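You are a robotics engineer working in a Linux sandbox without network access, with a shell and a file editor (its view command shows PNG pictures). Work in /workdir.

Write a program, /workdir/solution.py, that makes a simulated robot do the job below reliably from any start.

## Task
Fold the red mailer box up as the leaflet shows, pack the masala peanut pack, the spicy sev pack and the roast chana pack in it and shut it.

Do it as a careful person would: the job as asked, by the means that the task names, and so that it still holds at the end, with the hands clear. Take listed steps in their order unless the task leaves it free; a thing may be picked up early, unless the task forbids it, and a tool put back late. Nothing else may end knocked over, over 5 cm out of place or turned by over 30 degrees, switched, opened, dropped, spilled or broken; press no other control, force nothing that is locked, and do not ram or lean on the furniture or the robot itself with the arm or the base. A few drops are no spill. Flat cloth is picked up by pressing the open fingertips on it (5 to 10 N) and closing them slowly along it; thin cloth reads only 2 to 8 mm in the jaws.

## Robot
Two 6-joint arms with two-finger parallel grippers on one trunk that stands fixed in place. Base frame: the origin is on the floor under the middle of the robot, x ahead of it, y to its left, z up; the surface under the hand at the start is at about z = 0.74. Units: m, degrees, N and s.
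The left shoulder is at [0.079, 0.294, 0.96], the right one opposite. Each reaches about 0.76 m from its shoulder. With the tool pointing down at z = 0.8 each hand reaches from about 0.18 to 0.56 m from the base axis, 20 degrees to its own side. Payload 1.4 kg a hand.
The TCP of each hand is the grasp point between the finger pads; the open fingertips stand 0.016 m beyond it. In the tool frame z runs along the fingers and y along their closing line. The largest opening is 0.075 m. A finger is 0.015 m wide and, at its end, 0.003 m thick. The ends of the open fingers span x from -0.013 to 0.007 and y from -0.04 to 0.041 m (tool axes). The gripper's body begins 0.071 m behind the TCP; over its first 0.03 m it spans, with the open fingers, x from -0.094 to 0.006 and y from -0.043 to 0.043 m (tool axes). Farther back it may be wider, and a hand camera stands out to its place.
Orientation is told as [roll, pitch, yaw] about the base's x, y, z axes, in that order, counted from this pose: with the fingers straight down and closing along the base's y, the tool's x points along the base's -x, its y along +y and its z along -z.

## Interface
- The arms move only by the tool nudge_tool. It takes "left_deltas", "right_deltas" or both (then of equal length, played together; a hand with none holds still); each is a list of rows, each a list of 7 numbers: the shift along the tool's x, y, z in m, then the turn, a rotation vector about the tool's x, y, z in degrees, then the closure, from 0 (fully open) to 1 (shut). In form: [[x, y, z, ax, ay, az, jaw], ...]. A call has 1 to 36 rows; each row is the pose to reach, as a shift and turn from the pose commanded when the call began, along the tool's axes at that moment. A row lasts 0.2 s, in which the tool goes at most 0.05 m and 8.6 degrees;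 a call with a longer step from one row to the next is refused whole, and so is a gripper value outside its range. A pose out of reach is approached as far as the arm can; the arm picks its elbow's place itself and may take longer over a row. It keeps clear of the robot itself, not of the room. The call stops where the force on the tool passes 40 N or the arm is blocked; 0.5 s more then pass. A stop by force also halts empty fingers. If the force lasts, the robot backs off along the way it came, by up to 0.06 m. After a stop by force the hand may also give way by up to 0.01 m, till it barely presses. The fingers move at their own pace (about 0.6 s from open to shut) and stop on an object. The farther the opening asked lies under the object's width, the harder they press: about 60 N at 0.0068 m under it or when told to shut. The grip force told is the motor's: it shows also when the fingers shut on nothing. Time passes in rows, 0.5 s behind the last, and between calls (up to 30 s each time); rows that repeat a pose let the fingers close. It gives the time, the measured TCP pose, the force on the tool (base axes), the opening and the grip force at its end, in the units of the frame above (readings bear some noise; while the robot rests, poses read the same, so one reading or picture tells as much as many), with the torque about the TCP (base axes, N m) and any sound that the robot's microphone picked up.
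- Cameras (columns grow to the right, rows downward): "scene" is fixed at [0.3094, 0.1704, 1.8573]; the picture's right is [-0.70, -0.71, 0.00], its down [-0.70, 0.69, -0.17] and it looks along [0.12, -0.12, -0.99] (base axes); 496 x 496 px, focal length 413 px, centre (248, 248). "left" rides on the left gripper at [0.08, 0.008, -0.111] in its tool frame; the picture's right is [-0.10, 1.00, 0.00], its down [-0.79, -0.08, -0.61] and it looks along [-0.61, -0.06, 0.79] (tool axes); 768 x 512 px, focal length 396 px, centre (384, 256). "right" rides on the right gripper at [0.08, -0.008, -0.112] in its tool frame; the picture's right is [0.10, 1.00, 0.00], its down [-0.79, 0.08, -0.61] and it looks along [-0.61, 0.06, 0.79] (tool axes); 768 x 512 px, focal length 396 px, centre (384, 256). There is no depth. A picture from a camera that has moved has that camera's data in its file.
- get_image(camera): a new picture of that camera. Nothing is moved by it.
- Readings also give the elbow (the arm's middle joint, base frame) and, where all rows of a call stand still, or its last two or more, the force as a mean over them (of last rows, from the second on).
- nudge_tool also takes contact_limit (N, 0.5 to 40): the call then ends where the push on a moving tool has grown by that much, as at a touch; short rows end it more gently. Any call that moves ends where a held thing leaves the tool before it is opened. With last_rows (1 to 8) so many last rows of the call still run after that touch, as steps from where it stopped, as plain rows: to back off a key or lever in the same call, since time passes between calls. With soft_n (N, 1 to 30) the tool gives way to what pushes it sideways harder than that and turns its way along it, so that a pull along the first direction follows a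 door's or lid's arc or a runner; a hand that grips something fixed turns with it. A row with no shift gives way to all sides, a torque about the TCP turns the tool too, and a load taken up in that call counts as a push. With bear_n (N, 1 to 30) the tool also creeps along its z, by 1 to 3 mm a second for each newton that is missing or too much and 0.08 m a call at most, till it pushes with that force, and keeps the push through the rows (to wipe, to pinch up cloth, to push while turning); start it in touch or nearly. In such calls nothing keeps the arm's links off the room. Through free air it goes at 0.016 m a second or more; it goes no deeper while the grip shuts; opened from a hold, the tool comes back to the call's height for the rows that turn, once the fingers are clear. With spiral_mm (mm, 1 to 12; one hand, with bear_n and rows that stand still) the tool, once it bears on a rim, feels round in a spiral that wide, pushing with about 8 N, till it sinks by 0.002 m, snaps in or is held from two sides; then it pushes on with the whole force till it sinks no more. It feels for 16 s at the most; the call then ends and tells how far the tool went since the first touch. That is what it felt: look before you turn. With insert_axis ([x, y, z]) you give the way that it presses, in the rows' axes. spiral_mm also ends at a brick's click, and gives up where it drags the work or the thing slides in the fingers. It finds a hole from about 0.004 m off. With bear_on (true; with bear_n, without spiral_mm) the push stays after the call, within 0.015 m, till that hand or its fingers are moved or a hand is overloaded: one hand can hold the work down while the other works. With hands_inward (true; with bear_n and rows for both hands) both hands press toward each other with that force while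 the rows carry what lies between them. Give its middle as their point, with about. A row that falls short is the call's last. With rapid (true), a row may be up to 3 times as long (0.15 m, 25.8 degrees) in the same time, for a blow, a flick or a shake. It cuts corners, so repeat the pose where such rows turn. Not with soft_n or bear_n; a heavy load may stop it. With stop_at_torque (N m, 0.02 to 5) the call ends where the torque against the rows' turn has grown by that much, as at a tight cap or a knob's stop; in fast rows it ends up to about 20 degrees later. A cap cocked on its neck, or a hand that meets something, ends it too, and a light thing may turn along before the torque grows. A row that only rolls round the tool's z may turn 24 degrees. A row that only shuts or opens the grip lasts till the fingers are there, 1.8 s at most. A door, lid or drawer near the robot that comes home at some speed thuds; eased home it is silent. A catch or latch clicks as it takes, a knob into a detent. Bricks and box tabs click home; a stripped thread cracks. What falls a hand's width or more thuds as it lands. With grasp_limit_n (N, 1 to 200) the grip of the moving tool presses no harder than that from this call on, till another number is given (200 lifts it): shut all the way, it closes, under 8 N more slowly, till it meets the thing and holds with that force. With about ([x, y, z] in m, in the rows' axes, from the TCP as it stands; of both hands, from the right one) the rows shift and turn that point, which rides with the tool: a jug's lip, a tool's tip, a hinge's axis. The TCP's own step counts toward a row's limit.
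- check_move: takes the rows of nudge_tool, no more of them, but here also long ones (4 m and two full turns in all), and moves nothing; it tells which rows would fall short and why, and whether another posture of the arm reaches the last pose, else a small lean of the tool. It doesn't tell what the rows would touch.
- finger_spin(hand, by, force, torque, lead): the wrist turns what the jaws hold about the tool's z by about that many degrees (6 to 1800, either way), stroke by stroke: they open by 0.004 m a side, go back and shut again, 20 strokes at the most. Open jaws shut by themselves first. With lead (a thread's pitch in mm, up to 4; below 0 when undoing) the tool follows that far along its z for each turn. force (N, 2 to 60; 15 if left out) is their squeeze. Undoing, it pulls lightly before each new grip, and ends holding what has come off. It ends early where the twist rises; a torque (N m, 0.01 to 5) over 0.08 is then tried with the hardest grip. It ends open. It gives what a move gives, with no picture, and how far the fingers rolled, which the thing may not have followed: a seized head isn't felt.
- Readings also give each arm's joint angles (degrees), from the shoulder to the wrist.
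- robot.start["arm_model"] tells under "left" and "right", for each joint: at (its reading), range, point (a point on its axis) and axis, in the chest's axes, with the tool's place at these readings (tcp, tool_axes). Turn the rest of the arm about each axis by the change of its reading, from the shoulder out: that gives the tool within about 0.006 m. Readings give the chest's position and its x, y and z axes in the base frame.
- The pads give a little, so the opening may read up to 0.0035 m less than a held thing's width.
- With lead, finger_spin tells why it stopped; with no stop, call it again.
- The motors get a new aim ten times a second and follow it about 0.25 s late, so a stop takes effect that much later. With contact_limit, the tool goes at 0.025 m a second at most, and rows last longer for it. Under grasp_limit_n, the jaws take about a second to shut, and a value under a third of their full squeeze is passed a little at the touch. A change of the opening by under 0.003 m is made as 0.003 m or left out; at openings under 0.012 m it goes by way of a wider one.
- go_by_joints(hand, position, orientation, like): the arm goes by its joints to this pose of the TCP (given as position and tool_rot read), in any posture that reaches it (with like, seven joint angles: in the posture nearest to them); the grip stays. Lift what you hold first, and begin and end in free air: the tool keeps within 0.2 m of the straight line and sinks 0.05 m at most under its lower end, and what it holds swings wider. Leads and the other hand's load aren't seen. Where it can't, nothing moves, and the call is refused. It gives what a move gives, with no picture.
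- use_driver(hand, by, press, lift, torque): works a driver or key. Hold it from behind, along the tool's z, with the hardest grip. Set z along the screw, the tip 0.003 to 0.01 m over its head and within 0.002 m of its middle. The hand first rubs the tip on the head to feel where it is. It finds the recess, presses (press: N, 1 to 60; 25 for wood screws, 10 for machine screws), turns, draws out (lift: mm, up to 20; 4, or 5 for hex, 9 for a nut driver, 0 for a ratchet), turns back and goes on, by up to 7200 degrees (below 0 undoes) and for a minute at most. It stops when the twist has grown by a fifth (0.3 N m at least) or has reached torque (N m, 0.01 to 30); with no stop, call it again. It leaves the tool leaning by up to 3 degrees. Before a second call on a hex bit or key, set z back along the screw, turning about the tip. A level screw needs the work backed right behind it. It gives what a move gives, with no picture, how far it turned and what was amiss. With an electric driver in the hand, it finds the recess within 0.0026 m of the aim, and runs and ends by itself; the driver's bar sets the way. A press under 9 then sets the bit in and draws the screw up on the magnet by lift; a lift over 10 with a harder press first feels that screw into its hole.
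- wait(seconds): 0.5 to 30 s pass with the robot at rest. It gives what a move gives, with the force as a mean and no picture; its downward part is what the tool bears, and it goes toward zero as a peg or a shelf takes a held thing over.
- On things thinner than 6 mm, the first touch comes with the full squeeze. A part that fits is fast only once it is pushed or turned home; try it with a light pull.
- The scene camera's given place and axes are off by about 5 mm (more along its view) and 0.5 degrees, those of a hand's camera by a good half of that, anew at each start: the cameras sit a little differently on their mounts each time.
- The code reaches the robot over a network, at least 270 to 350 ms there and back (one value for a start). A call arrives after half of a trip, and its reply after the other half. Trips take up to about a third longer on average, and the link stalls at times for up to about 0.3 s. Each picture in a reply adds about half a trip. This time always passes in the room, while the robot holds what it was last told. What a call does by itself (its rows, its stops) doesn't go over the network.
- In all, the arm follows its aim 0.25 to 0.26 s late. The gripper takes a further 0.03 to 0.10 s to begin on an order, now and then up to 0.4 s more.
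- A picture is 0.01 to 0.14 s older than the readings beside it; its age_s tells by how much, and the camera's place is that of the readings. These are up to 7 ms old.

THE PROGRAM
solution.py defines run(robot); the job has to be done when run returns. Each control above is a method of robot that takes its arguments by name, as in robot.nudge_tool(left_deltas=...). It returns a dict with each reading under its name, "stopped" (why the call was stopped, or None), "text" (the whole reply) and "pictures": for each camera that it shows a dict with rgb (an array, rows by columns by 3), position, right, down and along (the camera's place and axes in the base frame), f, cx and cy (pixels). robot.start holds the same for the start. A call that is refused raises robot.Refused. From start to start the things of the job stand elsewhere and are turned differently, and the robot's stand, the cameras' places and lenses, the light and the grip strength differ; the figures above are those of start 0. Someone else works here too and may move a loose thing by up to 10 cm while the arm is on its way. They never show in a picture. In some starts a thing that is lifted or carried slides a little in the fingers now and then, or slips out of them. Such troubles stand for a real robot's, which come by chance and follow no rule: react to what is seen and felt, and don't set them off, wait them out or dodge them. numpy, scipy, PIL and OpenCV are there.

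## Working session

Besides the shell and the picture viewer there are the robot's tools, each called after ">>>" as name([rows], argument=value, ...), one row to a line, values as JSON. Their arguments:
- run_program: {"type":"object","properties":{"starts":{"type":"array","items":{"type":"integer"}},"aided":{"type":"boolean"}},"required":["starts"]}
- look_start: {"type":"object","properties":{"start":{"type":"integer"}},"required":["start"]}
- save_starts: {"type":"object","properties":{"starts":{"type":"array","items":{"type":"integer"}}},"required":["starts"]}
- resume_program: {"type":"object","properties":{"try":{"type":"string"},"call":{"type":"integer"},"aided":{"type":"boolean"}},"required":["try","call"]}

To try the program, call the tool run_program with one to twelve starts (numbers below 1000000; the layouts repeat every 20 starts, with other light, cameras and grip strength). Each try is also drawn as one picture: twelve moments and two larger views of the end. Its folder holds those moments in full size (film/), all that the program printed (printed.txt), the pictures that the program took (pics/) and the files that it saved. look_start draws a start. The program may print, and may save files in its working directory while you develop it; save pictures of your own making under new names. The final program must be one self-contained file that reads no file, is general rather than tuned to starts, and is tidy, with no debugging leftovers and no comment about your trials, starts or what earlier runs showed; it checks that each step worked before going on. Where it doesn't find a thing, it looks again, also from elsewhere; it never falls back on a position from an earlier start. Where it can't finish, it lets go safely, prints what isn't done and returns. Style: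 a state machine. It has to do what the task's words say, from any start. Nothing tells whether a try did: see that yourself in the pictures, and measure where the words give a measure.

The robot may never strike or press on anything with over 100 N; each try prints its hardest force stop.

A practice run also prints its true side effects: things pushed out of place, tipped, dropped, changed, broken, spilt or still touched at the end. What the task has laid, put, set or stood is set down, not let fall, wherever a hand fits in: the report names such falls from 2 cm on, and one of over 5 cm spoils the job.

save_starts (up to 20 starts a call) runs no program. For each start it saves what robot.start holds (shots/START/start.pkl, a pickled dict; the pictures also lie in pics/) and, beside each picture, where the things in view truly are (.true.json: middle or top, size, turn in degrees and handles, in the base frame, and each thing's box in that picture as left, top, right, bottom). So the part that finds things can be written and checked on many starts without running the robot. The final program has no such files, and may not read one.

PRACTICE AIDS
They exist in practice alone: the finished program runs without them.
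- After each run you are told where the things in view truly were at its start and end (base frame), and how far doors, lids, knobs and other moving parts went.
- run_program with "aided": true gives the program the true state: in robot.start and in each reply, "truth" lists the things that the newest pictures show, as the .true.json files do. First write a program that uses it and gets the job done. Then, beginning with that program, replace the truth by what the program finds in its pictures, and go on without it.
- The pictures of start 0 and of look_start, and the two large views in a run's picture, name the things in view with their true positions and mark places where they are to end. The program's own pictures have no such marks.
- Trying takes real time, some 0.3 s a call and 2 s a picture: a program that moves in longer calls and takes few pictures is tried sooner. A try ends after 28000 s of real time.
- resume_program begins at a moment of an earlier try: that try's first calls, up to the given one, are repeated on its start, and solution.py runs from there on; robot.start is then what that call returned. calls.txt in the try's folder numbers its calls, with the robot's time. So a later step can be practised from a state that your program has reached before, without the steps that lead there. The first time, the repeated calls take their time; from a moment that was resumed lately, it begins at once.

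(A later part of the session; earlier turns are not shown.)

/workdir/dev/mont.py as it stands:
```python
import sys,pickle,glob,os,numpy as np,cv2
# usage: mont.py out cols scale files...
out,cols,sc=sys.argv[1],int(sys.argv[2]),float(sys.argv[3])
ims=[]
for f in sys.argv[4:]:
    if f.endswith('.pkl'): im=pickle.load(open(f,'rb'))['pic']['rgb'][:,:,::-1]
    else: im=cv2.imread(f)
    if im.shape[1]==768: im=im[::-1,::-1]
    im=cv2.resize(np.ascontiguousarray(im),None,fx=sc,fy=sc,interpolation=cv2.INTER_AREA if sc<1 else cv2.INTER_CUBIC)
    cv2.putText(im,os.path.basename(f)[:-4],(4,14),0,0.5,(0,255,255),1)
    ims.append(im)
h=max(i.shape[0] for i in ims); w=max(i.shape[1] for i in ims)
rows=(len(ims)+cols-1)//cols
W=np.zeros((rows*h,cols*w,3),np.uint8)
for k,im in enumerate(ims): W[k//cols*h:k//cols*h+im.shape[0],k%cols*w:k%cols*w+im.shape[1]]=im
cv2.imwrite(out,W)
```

View /tmp/v.png

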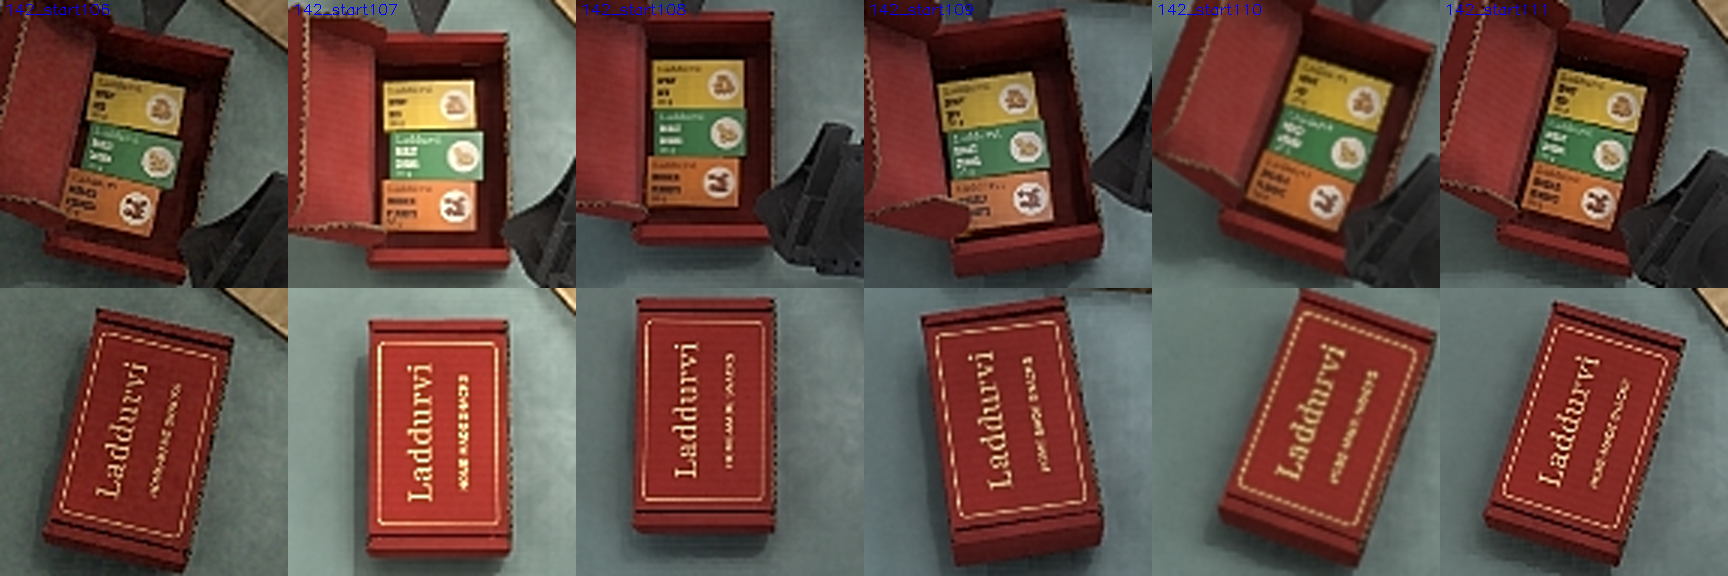

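>>> run_program(starts=[112,113,114,115,116,117])

```text
start 112: the program ran to its end; ended at 948 s after 502 calls; force stops 0; side effects: none; picture: runs/143_start112/film.png
truly, at the start (base frame, m): red mailer box middle [0.399, 0.177, 0.741], turned -77.0 degrees; masala peanut pack middle [0.327, -0.138, 0.757], turned -100.0 degrees; red mailer box inside top [0.403, 0.178, 0.743], turned -77.0 degrees; spicy sev pack middle [0.403, -0.147, 0.757], turned -97.0 degrees; roast chana pack middle [0.478, -0.157, 0.757], turned -94.0 degrees; red mailer box front wall middle [0.313, 0.156, 0.741], turned to 0.0 degrees (shut 90.0, open 0.0); pack tray middle [0.403, -0.147, 0.747], turned -97.0 degrees; red mailer box right front ear middle [0.34, 0.045, 0.741], turned to -0.0 degrees (shut 90.0, open 0.0); red mailer box left front ear middle [0.287, 0.269, 0.741], turned to -0.0 degrees (shut 90.0, open 0.0); red mailer box right outer wall middle [0.428, 0.054, 0.741], turned to -0.0 degrees (shut 90.0, open 0.0); red mailer box back wall middle [0.486, 0.198, 0.741], turned to -0.0 degrees (shut 90.0, open 0.0); red mailer box left outer wall middle [0.37, 0.3, 0.741], turned to -0.0 degrees (shut 90.0, open 0.0); red mailer box right wall top middle [0.436, 0.02, 0.741], turned to 0.0 degrees (shut 90.0, open 0.0); red mailer box right inner wall middle [0.445, -0.015, 0.741], turned to 0.0 degrees (shut 90.0, open 0.0); red mailer box left wall top middle [0.361, 0.335, 0.741], turned to 0.0 degrees (shut 90.0, open 0.0); red mailer box right back ear middle [0.511, 0.085, 0.741], turned to 0.0 degrees (shut 90.0, open 0.0)
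truly, at the end (base frame, m): red mailer box middle [0.399, 0.072, 0.741], turned -62.0 degrees; pack tray middle [0.403, -0.147, 0.747], turned -97.0 degrees; red mailer box right wall top middle [0.441, -0.008, 0.807], turned to 81.5 degrees (shut 90.0, open 0.0); red mailer box right outer wall middle [0.442, -0.011, 0.774], turned to 89.6 degrees (shut 90.0, open 0.0); red mailer box right inner wall middle [0.439, -0.005, 0.776], turned to 97.8 degrees (shut 90.0, open 0.0); red mailer box right lid wing middle [0.437, 0.002, 0.78], turned to 94.9 degrees (shut 90.0, open 0.0); red mailer box front wall middle [0.348, 0.045, 0.774], turned to 89.3 degrees (shut 90.0, open 0.0); red mailer box tuck flap middle [0.351, 0.047, 0.773], turned to 88.4 degrees (shut 90.0, open 0.0); red mailer box left wall top middle [0.356, 0.151, 0.807], turned to 83.7 degrees (shut 90.0, open 0.0); red mailer box lid middle [0.399, 0.072, 0.804], turned to 91.2 degrees (shut 90.0, open 0.0); red mailer box left outer wall middle [0.355, 0.154, 0.774], turned to 89.6 degrees (shut 90.0, open 0.0); red mailer box left inner wall middle [0.358, 0.148, 0.775], turned to 95.7 degrees (shut 90.0, open 0.0); red mailer box left lid wing middle [0.362, 0.144, 0.78], turned to 91.6 degrees (shut 90.0, open 0.0); red mailer box back wall middle [0.448, 0.098, 0.774], turned to 91.1 degrees (shut 90.0, open 0.0)
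truly, parts that move: red mailer box front wall turns from 90 (shut) to 0 (open) degrees: 0 at the start, 0 to 161.1 on the way, 89.3 at the end; red mailer box right front ear turns from 90 (shut) to 0 (open) degrees: -0 at the start, -77.2 to 165.1 on the way, 89.5 at the end; red mailer box left front ear turns from 90 (shut) to 0 (open) degrees: -0 at the start, -77.2 to 166.8 on the way, 89.5 at the end; red mailer box right outer wall turns from 90 (shut) to 0 (open) degrees: -0 at the start, -0 to 90.4 on the way, 89.6 at the end; red mailer box back wall turns from 90 (shut) to 0 (open) degrees: -0 at the start, -0 to 160.8 on the way, 91.1 at the end; red mailer box left outer wall turns from 90 (shut) to 0 (open) degrees: -0 at the start, -0 to 90.4 on the way, 89.6 at the end; red mailer box right wall top turns from 90 (shut) to 0 (open) degrees: 0 at the start, -0.1 to 98.2 on the way, 81.5 at the end; red mailer box right inner wall turns from 90 (shut) to 0 (open) degrees: 0 at the start, 0 to 110.7 on the way, 97.8 at the end
The box is folded, packed and shut.

start 113: the program ran to its end; ended at 944 s after 497 calls; force stops 0; side effects: none; picture: runs/143_start113/film.png
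truly, at the start (base frame, m): red mailer box middle [0.375, 0.12, 0.741], turned -86.0 degrees; masala peanut pack middle [0.376, -0.196, 0.757], turned -81.0 degrees; red mailer box inside top [0.379, 0.12, 0.743], turned -86.0 degrees; spicy sev pack middle [0.45, -0.18, 0.757], turned -78.0 degrees; roast chana pack middle [0.525, -0.164, 0.757], turned -75.0 degrees; red mailer box front wall middle [0.286, 0.113, 0.741], turned to 0.0 degrees (shut 90.0, open 0.0); red mailer box right front ear middle [0.296, -0.002, 0.741], turned to -0.0 degrees (shut 90.0, open 0.0); red mailer box right outer wall middle [0.384, -0.006, 0.741], turned to -0.0 degrees (shut 90.0, open 0.0); red mailer box right wall top middle [0.387, -0.042, 0.741], turned to 0.0 degrees (shut 90.0, open 0.0); red mailer box back wall middle [0.463, 0.127, 0.741], turned to -0.0 degrees (shut 90.0, open 0.0); red mailer box right back ear middle [0.471, 0.012, 0.741], turned to 0.0 degrees (shut 90.0, open 0.0); red mailer box left front ear middle [0.278, 0.228, 0.741], turned to -0.0 degrees (shut 90.0, open 0.0); red mailer box right inner wall middle [0.39, -0.077, 0.741], turned to 0.0 degrees (shut 90.0, open 0.0); red mailer box left outer wall middle [0.365, 0.245, 0.741], turned to -0.0 degrees (shut 90.0, open 0.0); red mailer box left wall top middle [0.362, 0.281, 0.741], turned to 0.0 degrees (shut 90.0, open 0.0); red mailer box left back ear middle [0.453, 0.241, 0.741], turned to 0.0 degrees (shut 90.0, open 0.0)
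truly, at the end (base frame, m): red mailer box middle [0.405, 0.069, 0.741], turned -64.0 degrees; pack tray middle [0.451, -0.18, 0.747], turned -78.0 degrees; red mailer box right wall top middle [0.445, -0.012, 0.807], turned to 81.4 degrees (shut 90.0, open 0.0); red mailer box right outer wall middle [0.446, -0.015, 0.774], turned to 89.6 degrees (shut 90.0, open 0.0); red mailer box right inner wall middle [0.443, -0.009, 0.776], turned to 97.9 degrees (shut 90.0, open 0.0); red mailer box front wall middle [0.354, 0.044, 0.774], turned to 89.2 degrees (shut 90.0, open 0.0); red mailer box tuck flap middle [0.357, 0.045, 0.773], turned to 88.4 degrees (shut 90.0, open 0.0); red mailer box left wall top middle [0.365, 0.15, 0.807], turned to 83.7 degrees (shut 90.0, open 0.0); red mailer box lid middle [0.405, 0.069, 0.804], turned to 91.2 degrees (shut 90.0, open 0.0); red mailer box left outer wall middle [0.364, 0.153, 0.774], turned to 89.6 degrees (shut 90.0, open 0.0); red mailer box left inner wall middle [0.367, 0.146, 0.775], turned to 95.6 degrees (shut 90.0, open 0.0); red mailer box left lid wing middle [0.37, 0.143, 0.78], turned to 89.6 degrees (shut 90.0, open 0.0); red mailer box back wall middle [0.455, 0.094, 0.774], turned to 91.1 degrees (shut 90.0, open 0.0)
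truly, parts that move: red mailer box front wall turns from 90 (shut) to 0 (open) degrees: 0 at the start, 0 to 154.8 on the way, 89.2 at the end; red mailer box right front ear turns from 90 (shut) to 0 (open) degrees: -0 at the start, -53.9 to 167 on the way, 89.5 at the end; red mailer box right outer wall turns from 90 (shut) to 0 (open) degrees: -0 at the start, -0 to 90.4 on the way, 89.6 at the end; red mailer box right wall top turns from 90 (shut) to 0 (open) degrees: 0 at the start, 0 to 98.2 on the way, 81.4 at the end; red mailer box back wall turns from 90 (shut) to 0 (open) degrees: -0 at the start, -0 to 159.4 on the way, 91.1 at the end; red mailer box right back ear turns from 90 (shut) to 0 (open) degrees: 0 at the start, -72.8 to 164 on the way, 89.5 at the end; red mailer box left front ear turns from 90 (shut) to 0 (open) degrees: -0 at the start, -53.9 to 168.2 on the way, 89.5 at the end; red mailer box right inner wall turns from 90 (shut) to 0 (open) degrees: 0 at the start, 0 to 111.6 on the way, 97.9 at the end
Trouble while trying to fold the back wall: stopped in row 6 (right hand): the arm was blocked (forearm on something outside); the commanded pose is now the measured one
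The box is folded, packed and shut.

start 114: the program ran to its end; ended at 1008 s after 534 calls; force stops 0; side effects: none; picture: runs/143_start114/film.png
truly, at the start (base frame, m): red mailer box middle [0.382, 0.169, 0.741], turned -104.0 degrees; masala peanut pack middle [0.342, -0.178, 0.757], turned -101.0 degrees; red mailer box inside top [0.386, 0.168, 0.743], turned -104.0 degrees; spicy sev pack middle [0.417, -0.188, 0.757], turned -98.0 degrees; roast chana pack middle [0.493, -0.198, 0.757], turned -95.0 degrees; red mailer box right front ear middle [0.269, 0.079, 0.741], turned to -0.0 degrees (shut 90.0, open 0.0); red mailer box front wall middle [0.296, 0.191, 0.741], turned to 0.0 degrees (shut 90.0, open 0.0); red mailer box right outer wall middle [0.352, 0.047, 0.741], turned to -0.0 degrees (shut 90.0, open 0.0); red mailer box right wall top middle [0.343, 0.012, 0.741], turned to 0.0 degrees (shut 90.0, open 0.0); red mailer box right inner wall middle [0.335, -0.022, 0.741], turned to 0.0 degrees (shut 90.0, open 0.0); red mailer box right back ear middle [0.439, 0.037, 0.741], turned to 0.0 degrees (shut 90.0, open 0.0); red mailer box back wall middle [0.469, 0.148, 0.741], turned to -0.0 degrees (shut 90.0, open 0.0); red mailer box left front ear middle [0.325, 0.302, 0.741], turned to -0.0 degrees (shut 90.0, open 0.0); pack tray middle [0.417, -0.188, 0.747], turned -98.0 degrees; red mailer box left outer wall middle [0.413, 0.292, 0.741], turned to -0.0 degrees (shut 90.0, open 0.0); red mailer box left back ear middle [0.495, 0.26, 0.741], turned to 0.0 degrees (shut 90.0, open 0.0)
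truly, at the end (base frame, m): red mailer box middle [0.43, 0.065, 0.741], turned -65.0 degrees; pack tray middle [0.417, -0.188, 0.747], turned -98.0 degrees; red mailer box right wall top middle [0.468, -0.017, 0.807], turned to 81.0 degrees (shut 90.0, open 0.0); red mailer box right outer wall middle [0.469, -0.02, 0.774], turned to 89.6 degrees (shut 90.0, open 0.0); red mailer box right inner wall middle [0.466, -0.014, 0.776], turned to 98.3 degrees (shut 90.0, open 0.0); red mailer box right lid wing middle [0.465, -0.009, 0.78], turned to 92.2 degrees (shut 90.0, open 0.0); red mailer box front wall middle [0.378, 0.041, 0.774], turned to 89.2 degrees (shut 90.0, open 0.0); red mailer box left wall top middle [0.393, 0.147, 0.807], turned to 81.8 degrees (shut 90.0, open 0.0); red mailer box tuck flap middle [0.381, 0.042, 0.773], turned to 88.4 degrees (shut 90.0, open 0.0); red mailer box left outer wall middle [0.391, 0.15, 0.774], turned to 89.6 degrees (shut 90.0, open 0.0); red mailer box lid middle [0.43, 0.065, 0.804], turned to 91.2 degrees (shut 90.0, open 0.0); red mailer box left inner wall middle [0.394, 0.143, 0.775], turned to 97.5 degrees (shut 90.0, open 0.0); red mailer box left lid wing middle [0.397, 0.14, 0.78], turned to 90.7 degrees (shut 90.0, open 0.0); red mailer box back wall middle [0.481, 0.088, 0.774], turned to 91.1 degrees (shut 90.0, open 0.0)
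truly, parts that move: red mailer box right front ear turns from 90 (shut) to 0 (open) degrees: -0 at the start, -76.5 to 165 on the way, 89.5 at the end; red mailer box front wall turns from 90 (shut) to 0 (open) degrees: 0 at the start, 0 to 160.8 on the way, 89.2 at the end; red mailer box right outer wall turns from 90 (shut) to 0 (open) degrees: -0 at the start, -0 to 90.4 on the way, 89.6 at the end; red mailer box right wall top turns from 90 (shut) to 0 (open) degrees: 0 at the start, 0 to 98.2 on the way, 81 at the end; red mailer box right inner wall turns from 90 (shut) to 0 (open) degrees: 0 at the start, 0 to 111.6 on the way, 98.3 at the end; red mailer box right back ear turns from 90 (shut) to 0 (open) degrees: 0 at the start, -77.4 to 168.8 on the way, 89.5 at the end; red mailer box back wall turns from 90 (shut) to 0 (open) degrees: -0 at the start, -0 to 161 on the way, 91.1 at the end; red mailer box left front ear turns from 90 (shut) to 0 (open) degrees: -0 at the start, -76.5 to 161.2 on the way, 89.5 at the end
Trouble while trying to shut the lid: something is in the way of the lid
The box is folded, packed and shut.

start 115: the program ran to its end; ended at 937 s after 479 calls; force stops 0; side effects: none; picture: runs/143_start115/film.png
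truly, at the start (base frame, m): red mailer box middle [0.425, 0.2, 0.741], turned -118.0 degrees; masala peanut pack middle [0.336, -0.166, 0.757], turned -87.0 degrees; red mailer box inside top [0.429, 0.199, 0.743], turned -118.0 degrees; spicy sev pack middle [0.411, -0.158, 0.757], turned -84.0 degrees; roast chana pack middle [0.487, -0.15, 0.757], turned -81.0 degrees; red mailer box right front ear middle [0.294, 0.139, 0.741], turned to -0.0 degrees (shut 90.0, open 0.0); red mailer box right outer wall middle [0.367, 0.089, 0.741], turned to -0.0 degrees (shut 90.0, open 0.0); red mailer box right wall top middle [0.35, 0.057, 0.741], turned to 0.0 degrees (shut 90.0, open 0.0); red mailer box front wall middle [0.346, 0.242, 0.741], turned to 0.0 degrees (shut 90.0, open 0.0); red mailer box right inner wall middle [0.334, 0.026, 0.741], turned to 0.0 degrees (shut 90.0, open 0.0); red mailer box right back ear middle [0.449, 0.058, 0.741], turned to 0.0 degrees (shut 90.0, open 0.0); red mailer box back wall middle [0.504, 0.159, 0.741], turned to -0.0 degrees (shut 90.0, open 0.0); red mailer box left front ear middle [0.401, 0.343, 0.741], turned to -0.0 degrees (shut 90.0, open 0.0); red mailer box left outer wall middle [0.483, 0.312, 0.741], turned to -0.0 degrees (shut 90.0, open 0.0); red mailer box right lid wing middle [0.532, 0.025, 0.741], turned to 0.0 degrees (shut 90.0, open 0.0); red mailer box left back ear middle [0.556, 0.262, 0.741], turned to 0.0 degrees (shut 90.0, open 0.0)
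truly, at the end (base frame, m): red mailer box middle [0.417, 0.06, 0.741], turned -65.0 degrees; pack tray middle [0.411, -0.158, 0.747], turned -84.0 degrees; red mailer box right wall top middle [0.455, -0.021, 0.807], turned to 80.9 degrees (shut 90.0, open 0.0); red mailer box right outer wall middle [0.457, -0.024, 0.774], turned to 89.6 degrees (shut 90.0, open 0.0); red mailer box right inner wall middle [0.454, -0.018, 0.776], turned to 98.3 degrees (shut 90.0, open 0.0); red mailer box front wall middle [0.366, 0.036, 0.774], turned to 89.2 degrees (shut 90.0, open 0.0); red mailer box tuck flap middle [0.368, 0.037, 0.773], turned to 88.4 degrees (shut 90.0, open 0.0); red mailer box lid middle [0.417, 0.06, 0.804], turned to 91.2 degrees (shut 90.0, open 0.0); red mailer box left wall top middle [0.379, 0.142, 0.807], turned to 83.1 degrees (shut 90.0, open 0.0); red mailer box left outer wall middle [0.378, 0.145, 0.774], turned to 89.6 degrees (shut 90.0, open 0.0); red mailer box left inner wall middle [0.381, 0.139, 0.775], turned to 96.2 degrees (shut 90.0, open 0.0); red mailer box left lid wing middle [0.384, 0.133, 0.78], turned to 95.3 degrees (shut 90.0, open 0.0); red mailer box back wall middle [0.468, 0.084, 0.774], turned to 91.1 degrees (shut 90.0, open 0.0)
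truly, parts that move: red mailer box right front ear turns from 90 (shut) to 0 (open) degrees: -0 at the start, -76 to 165.4 on the way, 89.5 at the end; red mailer box right outer wall turns from 90 (shut) to 0 (open) degrees: -0 at the start, -0 to 90.4 on the way, 89.6 at the end; red mailer box right wall top turns from 90 (shut) to 0 (open) degrees: 0 at the start, 0 to 98.8 on the way, 80.9 at the end; red mailer box front wall turns from 90 (shut) to 0 (open) degrees: 0 at the start, -0.2 to 160.7 on the way, 89.2 at the end; red mailer box right inner wall turns from 90 (shut) to 0 (open) degrees: 0 at the start, 0 to 111.3 on the way, 98.3 at the end; red mailer box right back ear turns from 90 (shut) to 0 (open) degrees: 0 at the start, -74.6 to 169 on the way, 89.5 at the end; red mailer box back wall turns from 90 (shut) to 0 (open) degrees: -0 at the start, -0 to 160.1 on the way, 91.1 at the end; red mailer box left front ear turns from 90 (shut) to 0 (open) degrees: -0 at the start, -76 to 162.3 on the way, 89.5 at the end
The box is folded, packed and shut.

start 116: the program ran to its end; ended at 1100 s after 558 calls; force stops 0; side effects: none; picture: runs/143_start116/film.png
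truly, at the start (base frame, m): red mailer box middle [0.371, 0.199, 0.741], turned -117.0 degrees; masala peanut pack middle [0.368, -0.134, 0.757], turned -118.0 degrees; red mailer box inside top [0.375, 0.197, 0.743], turned -117.0 degrees; spicy sev pack middle [0.437, -0.166, 0.757], turned -115.0 degrees; roast chana pack middle [0.506, -0.198, 0.757], turned -112.0 degrees; red mailer box front wall middle [0.292, 0.239, 0.741], turned to 0.0 degrees (shut 90.0, open 0.0); red mailer box back wall middle [0.45, 0.158, 0.741], turned to -0.0 degrees (shut 90.0, open 0.0); red mailer box right outer wall middle [0.313, 0.087, 0.741], turned to -0.0 degrees (shut 90.0, open 0.0); red mailer box right front ear middle [0.241, 0.137, 0.741], turned to -0.0 degrees (shut 90.0, open 0.0); red mailer box left outer wall middle [0.429, 0.311, 0.741], turned to -0.0 degrees (shut 90.0, open 0.0); red mailer box left front ear middle [0.346, 0.341, 0.741], turned to -0.0 degrees (shut 90.0, open 0.0); red mailer box right back ear middle [0.396, 0.056, 0.741], turned to 0.0 degrees (shut 90.0, open 0.0); red mailer box right wall top middle [0.297, 0.055, 0.741], turned to 0.0 degrees (shut 90.0, open 0.0); red mailer box left back ear middle [0.502, 0.261, 0.741], turned to 0.0 degrees (shut 90.0, open 0.0); red mailer box left wall top middle [0.446, 0.342, 0.741], turned to 0.0 degrees (shut 90.0, open 0.0); red mailer box right inner wall middle [0.281, 0.023, 0.741], turned to 0.0 degrees (shut 90.0, open 0.0)
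truly, at the end (base frame, m): red mailer box middle [0.453, 0.06, 0.741], turned -70.0 degrees; pack tray middle [0.437, -0.166, 0.747], turned -115.0 degrees; red mailer box right wall top middle [0.485, -0.025, 0.807], turned to 81.6 degrees (shut 90.0, open 0.0); red mailer box right outer wall middle [0.486, -0.028, 0.774], turned to 89.6 degrees (shut 90.0, open 0.0); red mailer box right inner wall middle [0.483, -0.021, 0.776], turned to 97.7 degrees (shut 90.0, open 0.0); red mailer box left wall top middle [0.422, 0.144, 0.807], turned to 79.3 degrees (shut 90.0, open 0.0); red mailer box front wall middle [0.4, 0.04, 0.774], turned to 89.3 degrees (shut 90.0, open 0.0); red mailer box tuck flap middle [0.403, 0.041, 0.773], turned to 88.4 degrees (shut 90.0, open 0.0); red mailer box left outer wall middle [0.421, 0.147, 0.774], turned to 89.7 degrees (shut 90.0, open 0.0); red mailer box left inner wall middle [0.423, 0.141, 0.776], turned to 100.0 degrees (shut 90.0, open 0.0); red mailer box lid middle [0.453, 0.06, 0.804], turned to 91.2 degrees (shut 90.0, open 0.0); red mailer box back wall middle [0.506, 0.079, 0.774], turned to 91.1 degrees (shut 90.0, open 0.0)
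truly, parts that move: red mailer box front wall turns from 90 (shut) to 0 (open) degrees: 0 at the start, -0.1 to 160.9 on the way, 89.3 at the end; red mailer box back wall turns from 90 (shut) to 0 (open) degrees: -0 at the start, -0 to 159.4 on the way, 91.1 at the end; red mailer box right outer wall turns from 90 (shut) to 0 (open) degrees: -0 at the start, -0 to 90.4 on the way, 89.6 at the end; red mailer box right front ear turns from 90 (shut) to 0 (open) degrees: -0 at the start, -76.6 to 169.7 on the way, 89.5 at the end; red mailer box left outer wall turns from 90 (shut) to 0 (open) degrees: -0 at the start, -0 to 90.4 on the way, 89.7 at the end; red mailer box left front ear turns from 90 (shut) to 0 (open) degrees: -0 at the start, -76.6 to 156.2 on the way, 89.5 at the end; red mailer box right back ear turns from 90 (shut) to 0 (open) degrees: 0 at the start, -71.8 to 163.4 on the way, 89.5 at the end; red mailer box right wall top turns from 90 (shut) to 0 (open) degrees: 0 at the start, 0 to 98.2 on the way, 81.6 at the end
The box is folded, packed and shut.

start 117: the program ran to its end; ended at 950 s after 480 calls; force stops 0; side effects: none; picture: runs/143_start117/film.png
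truly, at the start (base frame, m): red mailer box middle [0.422, 0.131, 0.741], turned -118.0 degrees; masala peanut pack middle [0.376, -0.184, 0.757], turned -99.0 degrees; red mailer box inside top [0.425, 0.129, 0.743], turned -118.0 degrees; spicy sev pack middle [0.451, -0.193, 0.757], turned -96.0 degrees; roast chana pack middle [0.527, -0.202, 0.757], turned -93.0 degrees; pack tray middle [0.451, -0.193, 0.747], turned -96.0 degrees; red mailer box right inner wall middle [0.33, -0.044, 0.741], turned to 0.0 degrees (shut 90.0, open 0.0); red mailer box right wall top middle [0.347, -0.013, 0.741], turned to 0.0 degrees (shut 90.0, open 0.0); red mailer box right front ear middle [0.291, 0.07, 0.741], turned to -0.0 degrees (shut 90.0, open 0.0); red mailer box right back ear middle [0.446, -0.012, 0.741], turned to 0.0 degrees (shut 90.0, open 0.0); red mailer box right outer wall middle [0.363, 0.019, 0.741], turned to -0.0 degrees (shut 90.0, open 0.0); red mailer box front wall middle [0.343, 0.172, 0.741], turned to 0.0 degrees (shut 90.0, open 0.0); red mailer box right lid wing middle [0.529, -0.045, 0.741], turned to 0.0 degrees (shut 90.0, open 0.0); red mailer box left front ear middle [0.398, 0.273, 0.741], turned to -0.0 degrees (shut 90.0, open 0.0); red mailer box back wall middle [0.501, 0.089, 0.741], turned to -0.0 degrees (shut 90.0, open 0.0); red mailer box lid middle [0.578, 0.049, 0.741], turned to -0.0 degrees (shut 90.0, open 0.0)
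truly, at the end (base frame, m): red mailer box middle [0.412, 0.064, 0.741], turned -65.0 degrees; pack tray middle [0.451, -0.193, 0.747], turned -96.0 degrees; red mailer box right wall top middle [0.451, -0.017, 0.807], turned to 80.8 degrees (shut 90.0, open 0.0); red mailer box right outer wall middle [0.453, -0.02, 0.774], turned to 89.6 degrees (shut 90.0, open 0.0); red mailer box right inner wall middle [0.449, -0.014, 0.776], turned to 98.5 degrees (shut 90.0, open 0.0); red mailer box front wall middle [0.361, 0.04, 0.774], turned to 89.2 degrees (shut 90.0, open 0.0); red mailer box tuck flap middle [0.364, 0.041, 0.773], turned to 88.4 degrees (shut 90.0, open 0.0); red mailer box left wall top middle [0.373, 0.145, 0.807], turned to 83.2 degrees (shut 90.0, open 0.0); red mailer box lid middle [0.413, 0.064, 0.804], turned to 91.2 degrees (shut 90.0, open 0.0); red mailer box left outer wall middle [0.372, 0.148, 0.774], turned to 89.6 degrees (shut 90.0, open 0.0); red mailer box left inner wall middle [0.375, 0.142, 0.775], turned to 96.1 degrees (shut 90.0, open 0.0); red mailer box back wall middle [0.463, 0.088, 0.774], turned to 91.1 degrees (shut 90.0, open 0.0)
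truly, parts that move: red mailer box right inner wall turns from 90 (shut) to 0 (open) degrees: 0 at the start, 0 to 106.9 on the way, 98.5 at the end; red mailer box right wall top turns from 90 (shut) to 0 (open) degrees: 0 at the start, 0 to 98.2 on the way, 80.8 at the end; red mailer box right front ear turns from 90 (shut) to 0 (open) degrees: -0 at the start, -77.1 to 168.3 on the way, 89.5 at the end; red mailer box right back ear turns from 90 (shut) to 0 (open) degrees: 0 at the start, -75.4 to 163 on the way, 89.5 at the end; red mailer box right outer wall turns from 90 (shut) to 0 (open) degrees: -0 at the start, -0 to 90.4 on the way, 89.6 at the end; red mailer box front wall turns from 90 (shut) to 0 (open) degrees: 0 at the start, 0 to 161 on the way, 89.2 at the end; red mailer box right lid wing turns from 90 (shut) to 0 (open) degrees: 0 at the start, -0.5 to 166 on the way, 90.6 at the end; red mailer box left front ear turns from 90 (shut) to 0 (open) degrees: -0 at the start, -77.1 to 166.4 on the way, 89.5 at the end
The box is folded, packed and shut.
```

```bash
cd /workdir && python t/lastview.py 143 >/dev/null; cat runs/143_start113/printed.txt; grep -n -i "block" runs/143_start113/calls.txt | cut -c1-400; ls runs/143_start113 runs/143_start113/film
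```

```text
Trouble while trying to fold the back wall: stopped in row 6 (right hand): the arm was blocked (forearm on something outside); the commanded pose is now the measured one
The box is folded, packed and shut.
runs/143_start113:
calls.txt
film
film.png
pics
printed.txt
solution.py

runs/143_start113/film:
00_0s.png
01_77s.png
02_153s.png
03_323s.png
04_440s.png
05_550s.png
06_645s.png
07_705s.png
08_758s.png
09_811s.png
10_881s.png
11_944s.png
```

View /tmp/v.png

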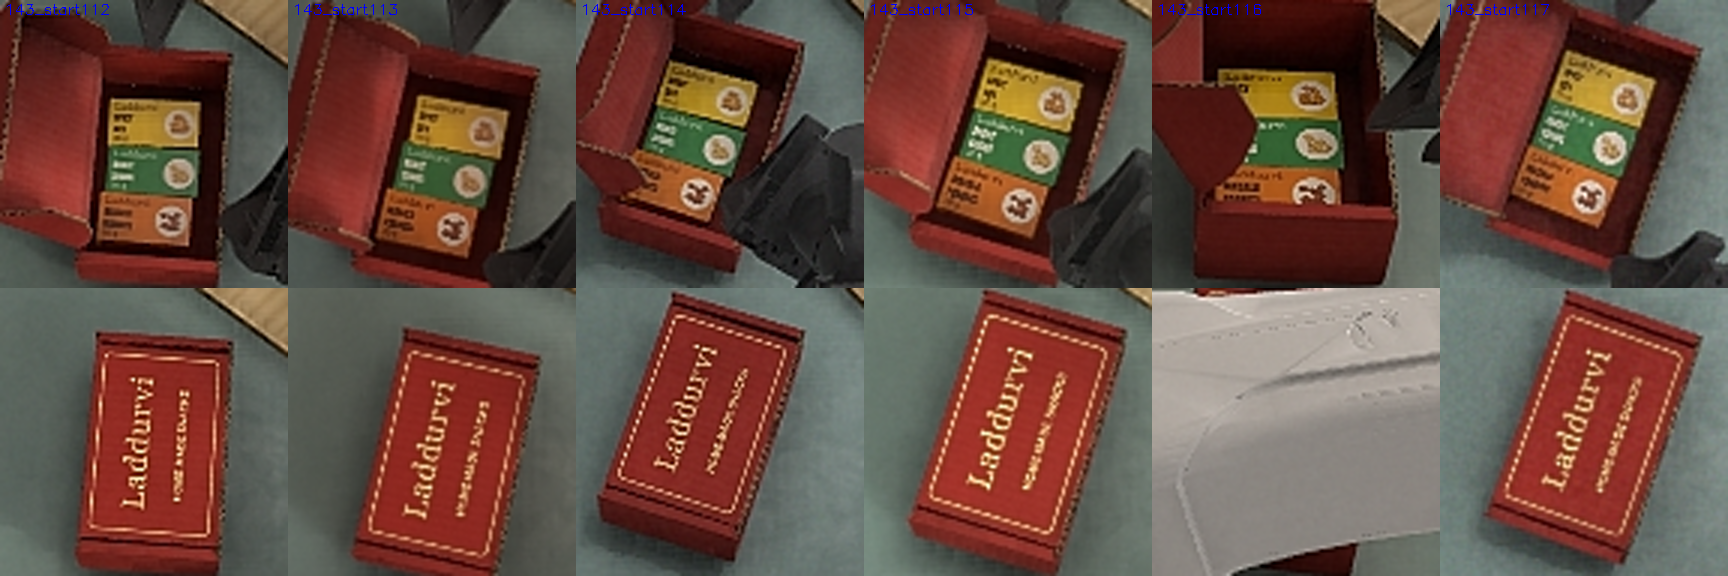

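View /workdir/runs/143_start116/film.png

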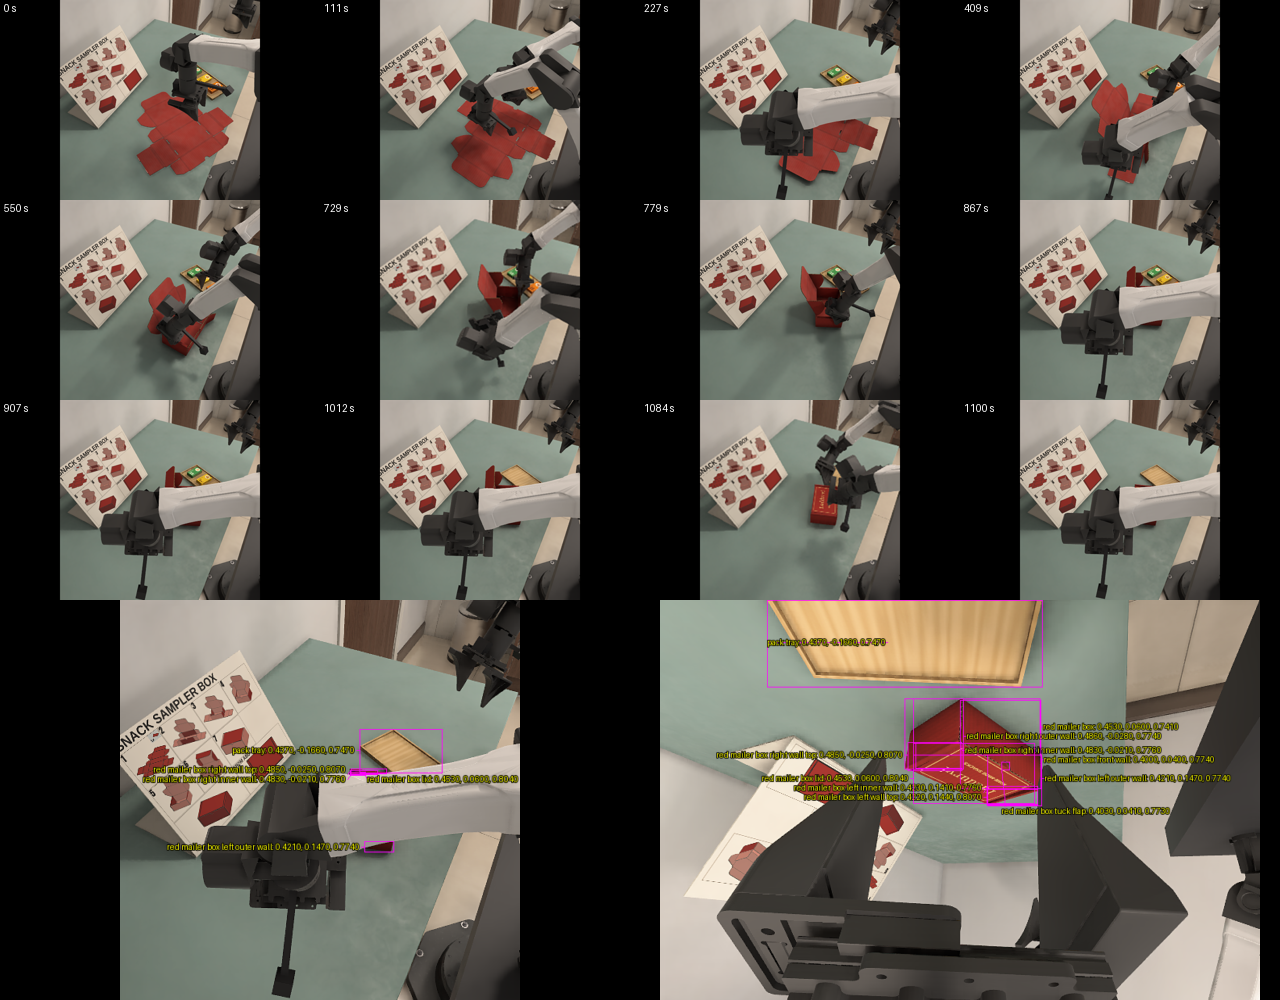

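```bash
cd /workdir && sed -n 60,175p runs/143_start113/calls.txt | cut -c1-170; ls runs/143_start113/pics | grep png | head -70 | tr '\n' ' '
```

```text
60 103.0 s get_image
61 107.4 s nudge_tool
62 107.8 s get_image
63 108.2 s get_image
64 111.7 s nudge_tool
65 113.8 s nudge_tool
66 116.0 s nudge_tool
67 118.8 s nudge_tool
68 121.5 s nudge_tool
69 124.1 s nudge_tool
70 125.7 s nudge_tool
71 127.4 s nudge_tool
72 127.7 s get_image
73 128.2 s get_image
74 130.6 s nudge_tool
75 133.2 s nudge_tool
76 136.1 s nudge_tool
77 138.7 s nudge_tool
78 141.1 s nudge_tool
79 144.2 s nudge_tool
80 147.2 s nudge_tool
81 147.5 s get_image
82 148.0 s get_image
83 148.6 s get_image
84 152.8 s nudge_tool
85 153.1 s get_image
86 153.6 s get_image
87 156.7 s nudge_tool
88 159.7 s nudge_tool
89 161.6 s nudge_tool
90 163.4 s nudge_tool
91 165.3 s nudge_tool
92 167.8 s nudge_tool
93 169.4 s nudge_tool
94 171.2 s nudge_tool
95 173.7 s nudge_tool
96 175.3 s nudge_tool
97 176.6 s nudge_tool
98 179.8 s nudge_tool
99 181.0 s nudge_tool
100 182.5 s nudge_tool
101 183.9 s nudge_tool
102 185.3 s nudge_tool
103 188.8 s nudge_tool
104 191.6 s nudge_tool
105 194.8 s nudge_tool
106 195.1 s get_image
107 195.6 s get_image
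108 196.1 s get_image
109 206.0 s nudge_tool
110 209.9 s nudge_tool
111 210.2 s get_image
112 210.7 s get_image
113 213.8 s nudge_tool
114 216.4 s nudge_tool
115 218.0 s nudge_tool
116 219.8 s nudge_tool
117 221.2 s nudge_tool
118 221.6 s get_image
119 222.0 s get_image
120 224.9 s nudge_tool
121 229.0 s nudge_tool
122 231.4 s nudge_tool
123 233.7 s nudge_tool
124 236.4 s nudge_tool
125 237.8 s nudge_tool
126 239.2 s nudge_tool
127 240.6 s nudge_tool
128 242.0 s nudge_tool
129 245.6 s nudge_tool
130 247.9 s nudge_tool
131 250.4 s nudge_tool
132 251.5 s go_by_joints
133 252.7 s nudge_tool
134 253.7 s go_by_joints
135 254.9 s nudge_tool
136 257.4 s nudge_tool
137 260.4 s nudge_tool
138 263.4 s nudge_tool
139 263.7 s get_image
140 264.2 s get_image
141 264.7 s get_image
142 273.9 s nudge_tool
143 274.3 s get_image
144 274.8 s get_image
145 277.9 s nudge_tool
146 281.7 s nudge_tool
147 286.2 s nudge_tool
148 286.5 s get_image
149 287.0 s get_image
150 289.1 s nudge_tool
151 291.2 s nudge_tool
152 293.2 s nudge_tool
153 293.5 s get_image
154 294.1 s get_image
155 294.6 s get_image
156 299.9 s nudge_tool
157 300.2 s get_image
158 300.8 s get_image
159 303.4 s nudge_tool
160 306.6 s nudge_tool
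161 309.2 s nudge_tool
162 312.0 s nudge_tool
163 313.7 s nudge_tool
164 318.7 s nudge_tool
165 320.9 s nudge_tool
166 322.9 s nudge_tool
167 323.2 s get_image
168 323.7 s get_image
169 327.8 s nudge_tool
170 329.5 s nudge_tool
171 333.4 s nudge_tool
172 335.7 s nudge_tool
173 337.1 s nudge_tool
174 337.4 s get_image
175 337.9 s get_image
000_left.png 000_right.png 000_scene.png 005_scene.png 007_left.png 010_left.png 013_left.png 015_left.png 020_right.png 023_right.png 025_right.png 028_right.png 031_scene.png 032_left.png 033_right.png 036_scene.png 037_left.png 045_scene.png 046_left.png 048_scene.png 049_left.png 057_scene.png 058_left.png 060_scene.png 061_left.png 069_scene.png 070_left.png 072_scene.png 073_left.png 074_right.png 077_scene.png 078_right.png 089_scene.png 090_left.png 100_scene.png 101_left.png 102_right.png 104_scene.png 105_left.png 129_scene.png 130_left.png 131_right.png 135_scene.png 136_right.png 142_scene.png 143_left.png 166_scene.png 167_left.png 168_right.png 170_scene.png 171_left.png 175_scene.png 176_right.png 180_scene.png 181_left.png 182_right.png 184_scene.png 185_right.png 195_scene.png 196_left.png 202_scene.png 203_left.png 231_scene.png 232_left.png 233_right.png 235_scene.png 236_left.png 240_scene.png 241_right.png 248_scene.png 
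```

```bash
cd /workdir && grep -n "def " src/d_job.py | cut -c1-120 | head -150; cat t/mont.py | head -20
```

```text
27:def gaze(point, azimuth, slope, roll, distance):
32:def steep(hand, points):
41:def scoop(hand, lean, tilt=24, yaw=0):
46:def leaning_out(hand, lean, slope=65):
51:def lower_pad(hand):
55:def pack_grip(place, yaw):
70:def closed_side(side):
75:def require(condition, complaint):
83:    def __init__(self, robot):
91:    def is_at(self, pose, within):
94:    def is_folded(self, **least):
97:    def is_front_up(self):
101:    def is_back_up(self):
107:    def is_closed(self, side):
111:    def is_locked(self, side):
114:    def is_square(self, side):
119:    def is_tuck_in(self):
122:    def is_ajar(self):
125:    def is_shut(self):
130:    def park(self, *hands):
133:    def inspect(self, slip=5):
140:    def confirm(self, hand):
143:    def hover(self, hand, *aims):
148:    def press(self, force, confirm=False, **spots):
159:    def lift(self, *hands, by=45):
163:    def lean(self, hand, force, pace=12):
166:    def pinch(self, hand, force):
170:    def let_go(self, hand):
176:    def back_off(self):
196:    def find_blank(self):
205:    def survey(self):
221:    def shove(self, poses):
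237:    def place_blank(self):
247:    def carry(self, hand, goal):
256:    def carry_by_front(self, pose):
269:    def at_side(self, hand, z, **more):
274:    def straddle(self, hand, z):
279:    def carry_by_side(self, pose):
284:    def bring_box(self, pose):
300:    def round_wall(self, hand, angle, radius, push=0, lean=52, gap=0):
307:    def wall_angle(self, hand):
312:    def drive(self, hand, first, last, aim, push):
323:    def overfold(self, hand, first, push, forces, goal, radii):
325:        def aim(angle, push, radius=radii[0]):
336:    def feel_table(self, point, R):
338:        def aim(z, **more):
345:    def tuck_edge(self, angles=()):
349:    def flick(self):
369:    def raise_lid(self, first, last, radius):
374:    def prop_lid(self):
392:    def scoop_front(self):
396:        def aim(angle, radius, push=0):
411:    def fold_front(self):
425:    def fold_back(self):
429:        def leaning(lean, force):
458:    def hold_front(self, angle):
460:        def aim(height, **more):
470:    def fold_ear(self, hand, wall):
474:        def aim(angle, push=0, radius=40, up=0):
484:        def sweep(angles, inset, push=0):
501:    def straighten_walls(self):
505:        def aim(x, y, z=36, push=0):
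513:    def raise_side(self, hand):
517:        def under(outer, top, inner, push, lean, gap):
533:    def raise_side_again(self, hand):
537:        def behind(angle, radius=57, push=0):
548:    def astride(self, hand, y, z, gap, angle, push=0):
554:    def roll_side(self, hand):
567:    def seat_tabs(self, hand):
587:    def close_side(self, hand):
607:    def hold_side(self, hand):
614:        def aim(y, z, gap, **more):
624:    def leave_side(self, hand):
628:    def lock_side(self, hand):
638:    def on_lid(self, panel, angles, point, R, push=(0, 0, 0), **more):
643:    def wring(self, hand, aim, first, most, rest):
653:    def fold_wing(self, hand):
657:        def held(angle, out=0):
660:        def astride(angle, gap, push=0, radius=39):
682:    def fold_right_wing(self):
690:    def fold_left_wing(self):
695:    def fold_tuck(self):
698:        def held(angle, out=0):
708:    def press_tuck(self):
717:        def aim(share, push=0, over=0):
734:    def find_pack(self, name):
752:    def pick(self, name):
774:    def put_back(self):
783:    def in_box(self, y, z, lean=None, **more):
788:    def is_on_floor(self):
791:    def reach_floor(self, y, **how):
802:    def leave_box(self, y):
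805:    def on_floor(self, x, y):
808:    def release(self, y):
816:    def stow(self, name):
821:    def set_back(self, x, y):
830:    def make_room(self):
839:    def close_up(self, side):
841:        def aim(y, z, down=0, **more):
850:    def find_in_box(self, name):
855:    def pack(self, name):
875:    def fork(self, lid, tuck, reach, off=0):
890:    def follow(self, hand, aims):
902:    def feel_front(self):
906:        def aim(x, y, z, push=0):
917:    def lead_tuck_in(self):
931:    def reopen(self):
935:        def under(angle, out=0):
948:    def shut(self):
951:        def on_top(lid, push, gap=OPEN):
977:def side_states(side):
984:def pack_state(name):
1006:def run(robot):
import sys
from PIL import Image, ImageDraw
# mont.py RUN name1 name2 ... ; scene pictures are cropped round the box
run=sys.argv[1]; ims=[]
for n in sys.argv[2:]:
    if ':' in n: run,n=n.split(':')
    im=Image.open(f'/workdir/runs/{run}/pics/{n}.png')
    im=im.crop((110,130,335,280)).resize((576,384),Image.LANCZOS) if 'scene' in n else im.resize((576,384))
    ImageDraw.Draw(im).text((4,4),run+' '+n,fill=(0,0,255)); ims.append(im)
c=min(3,len(ims)); W=Image.new('RGB',(576*c,384*((len(ims)+c-1)//c)))
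for i,im in enumerate(ims): W.paste(im,(576*(i%c),384*(i//c)))
W.save('/tmp/v.png')
```

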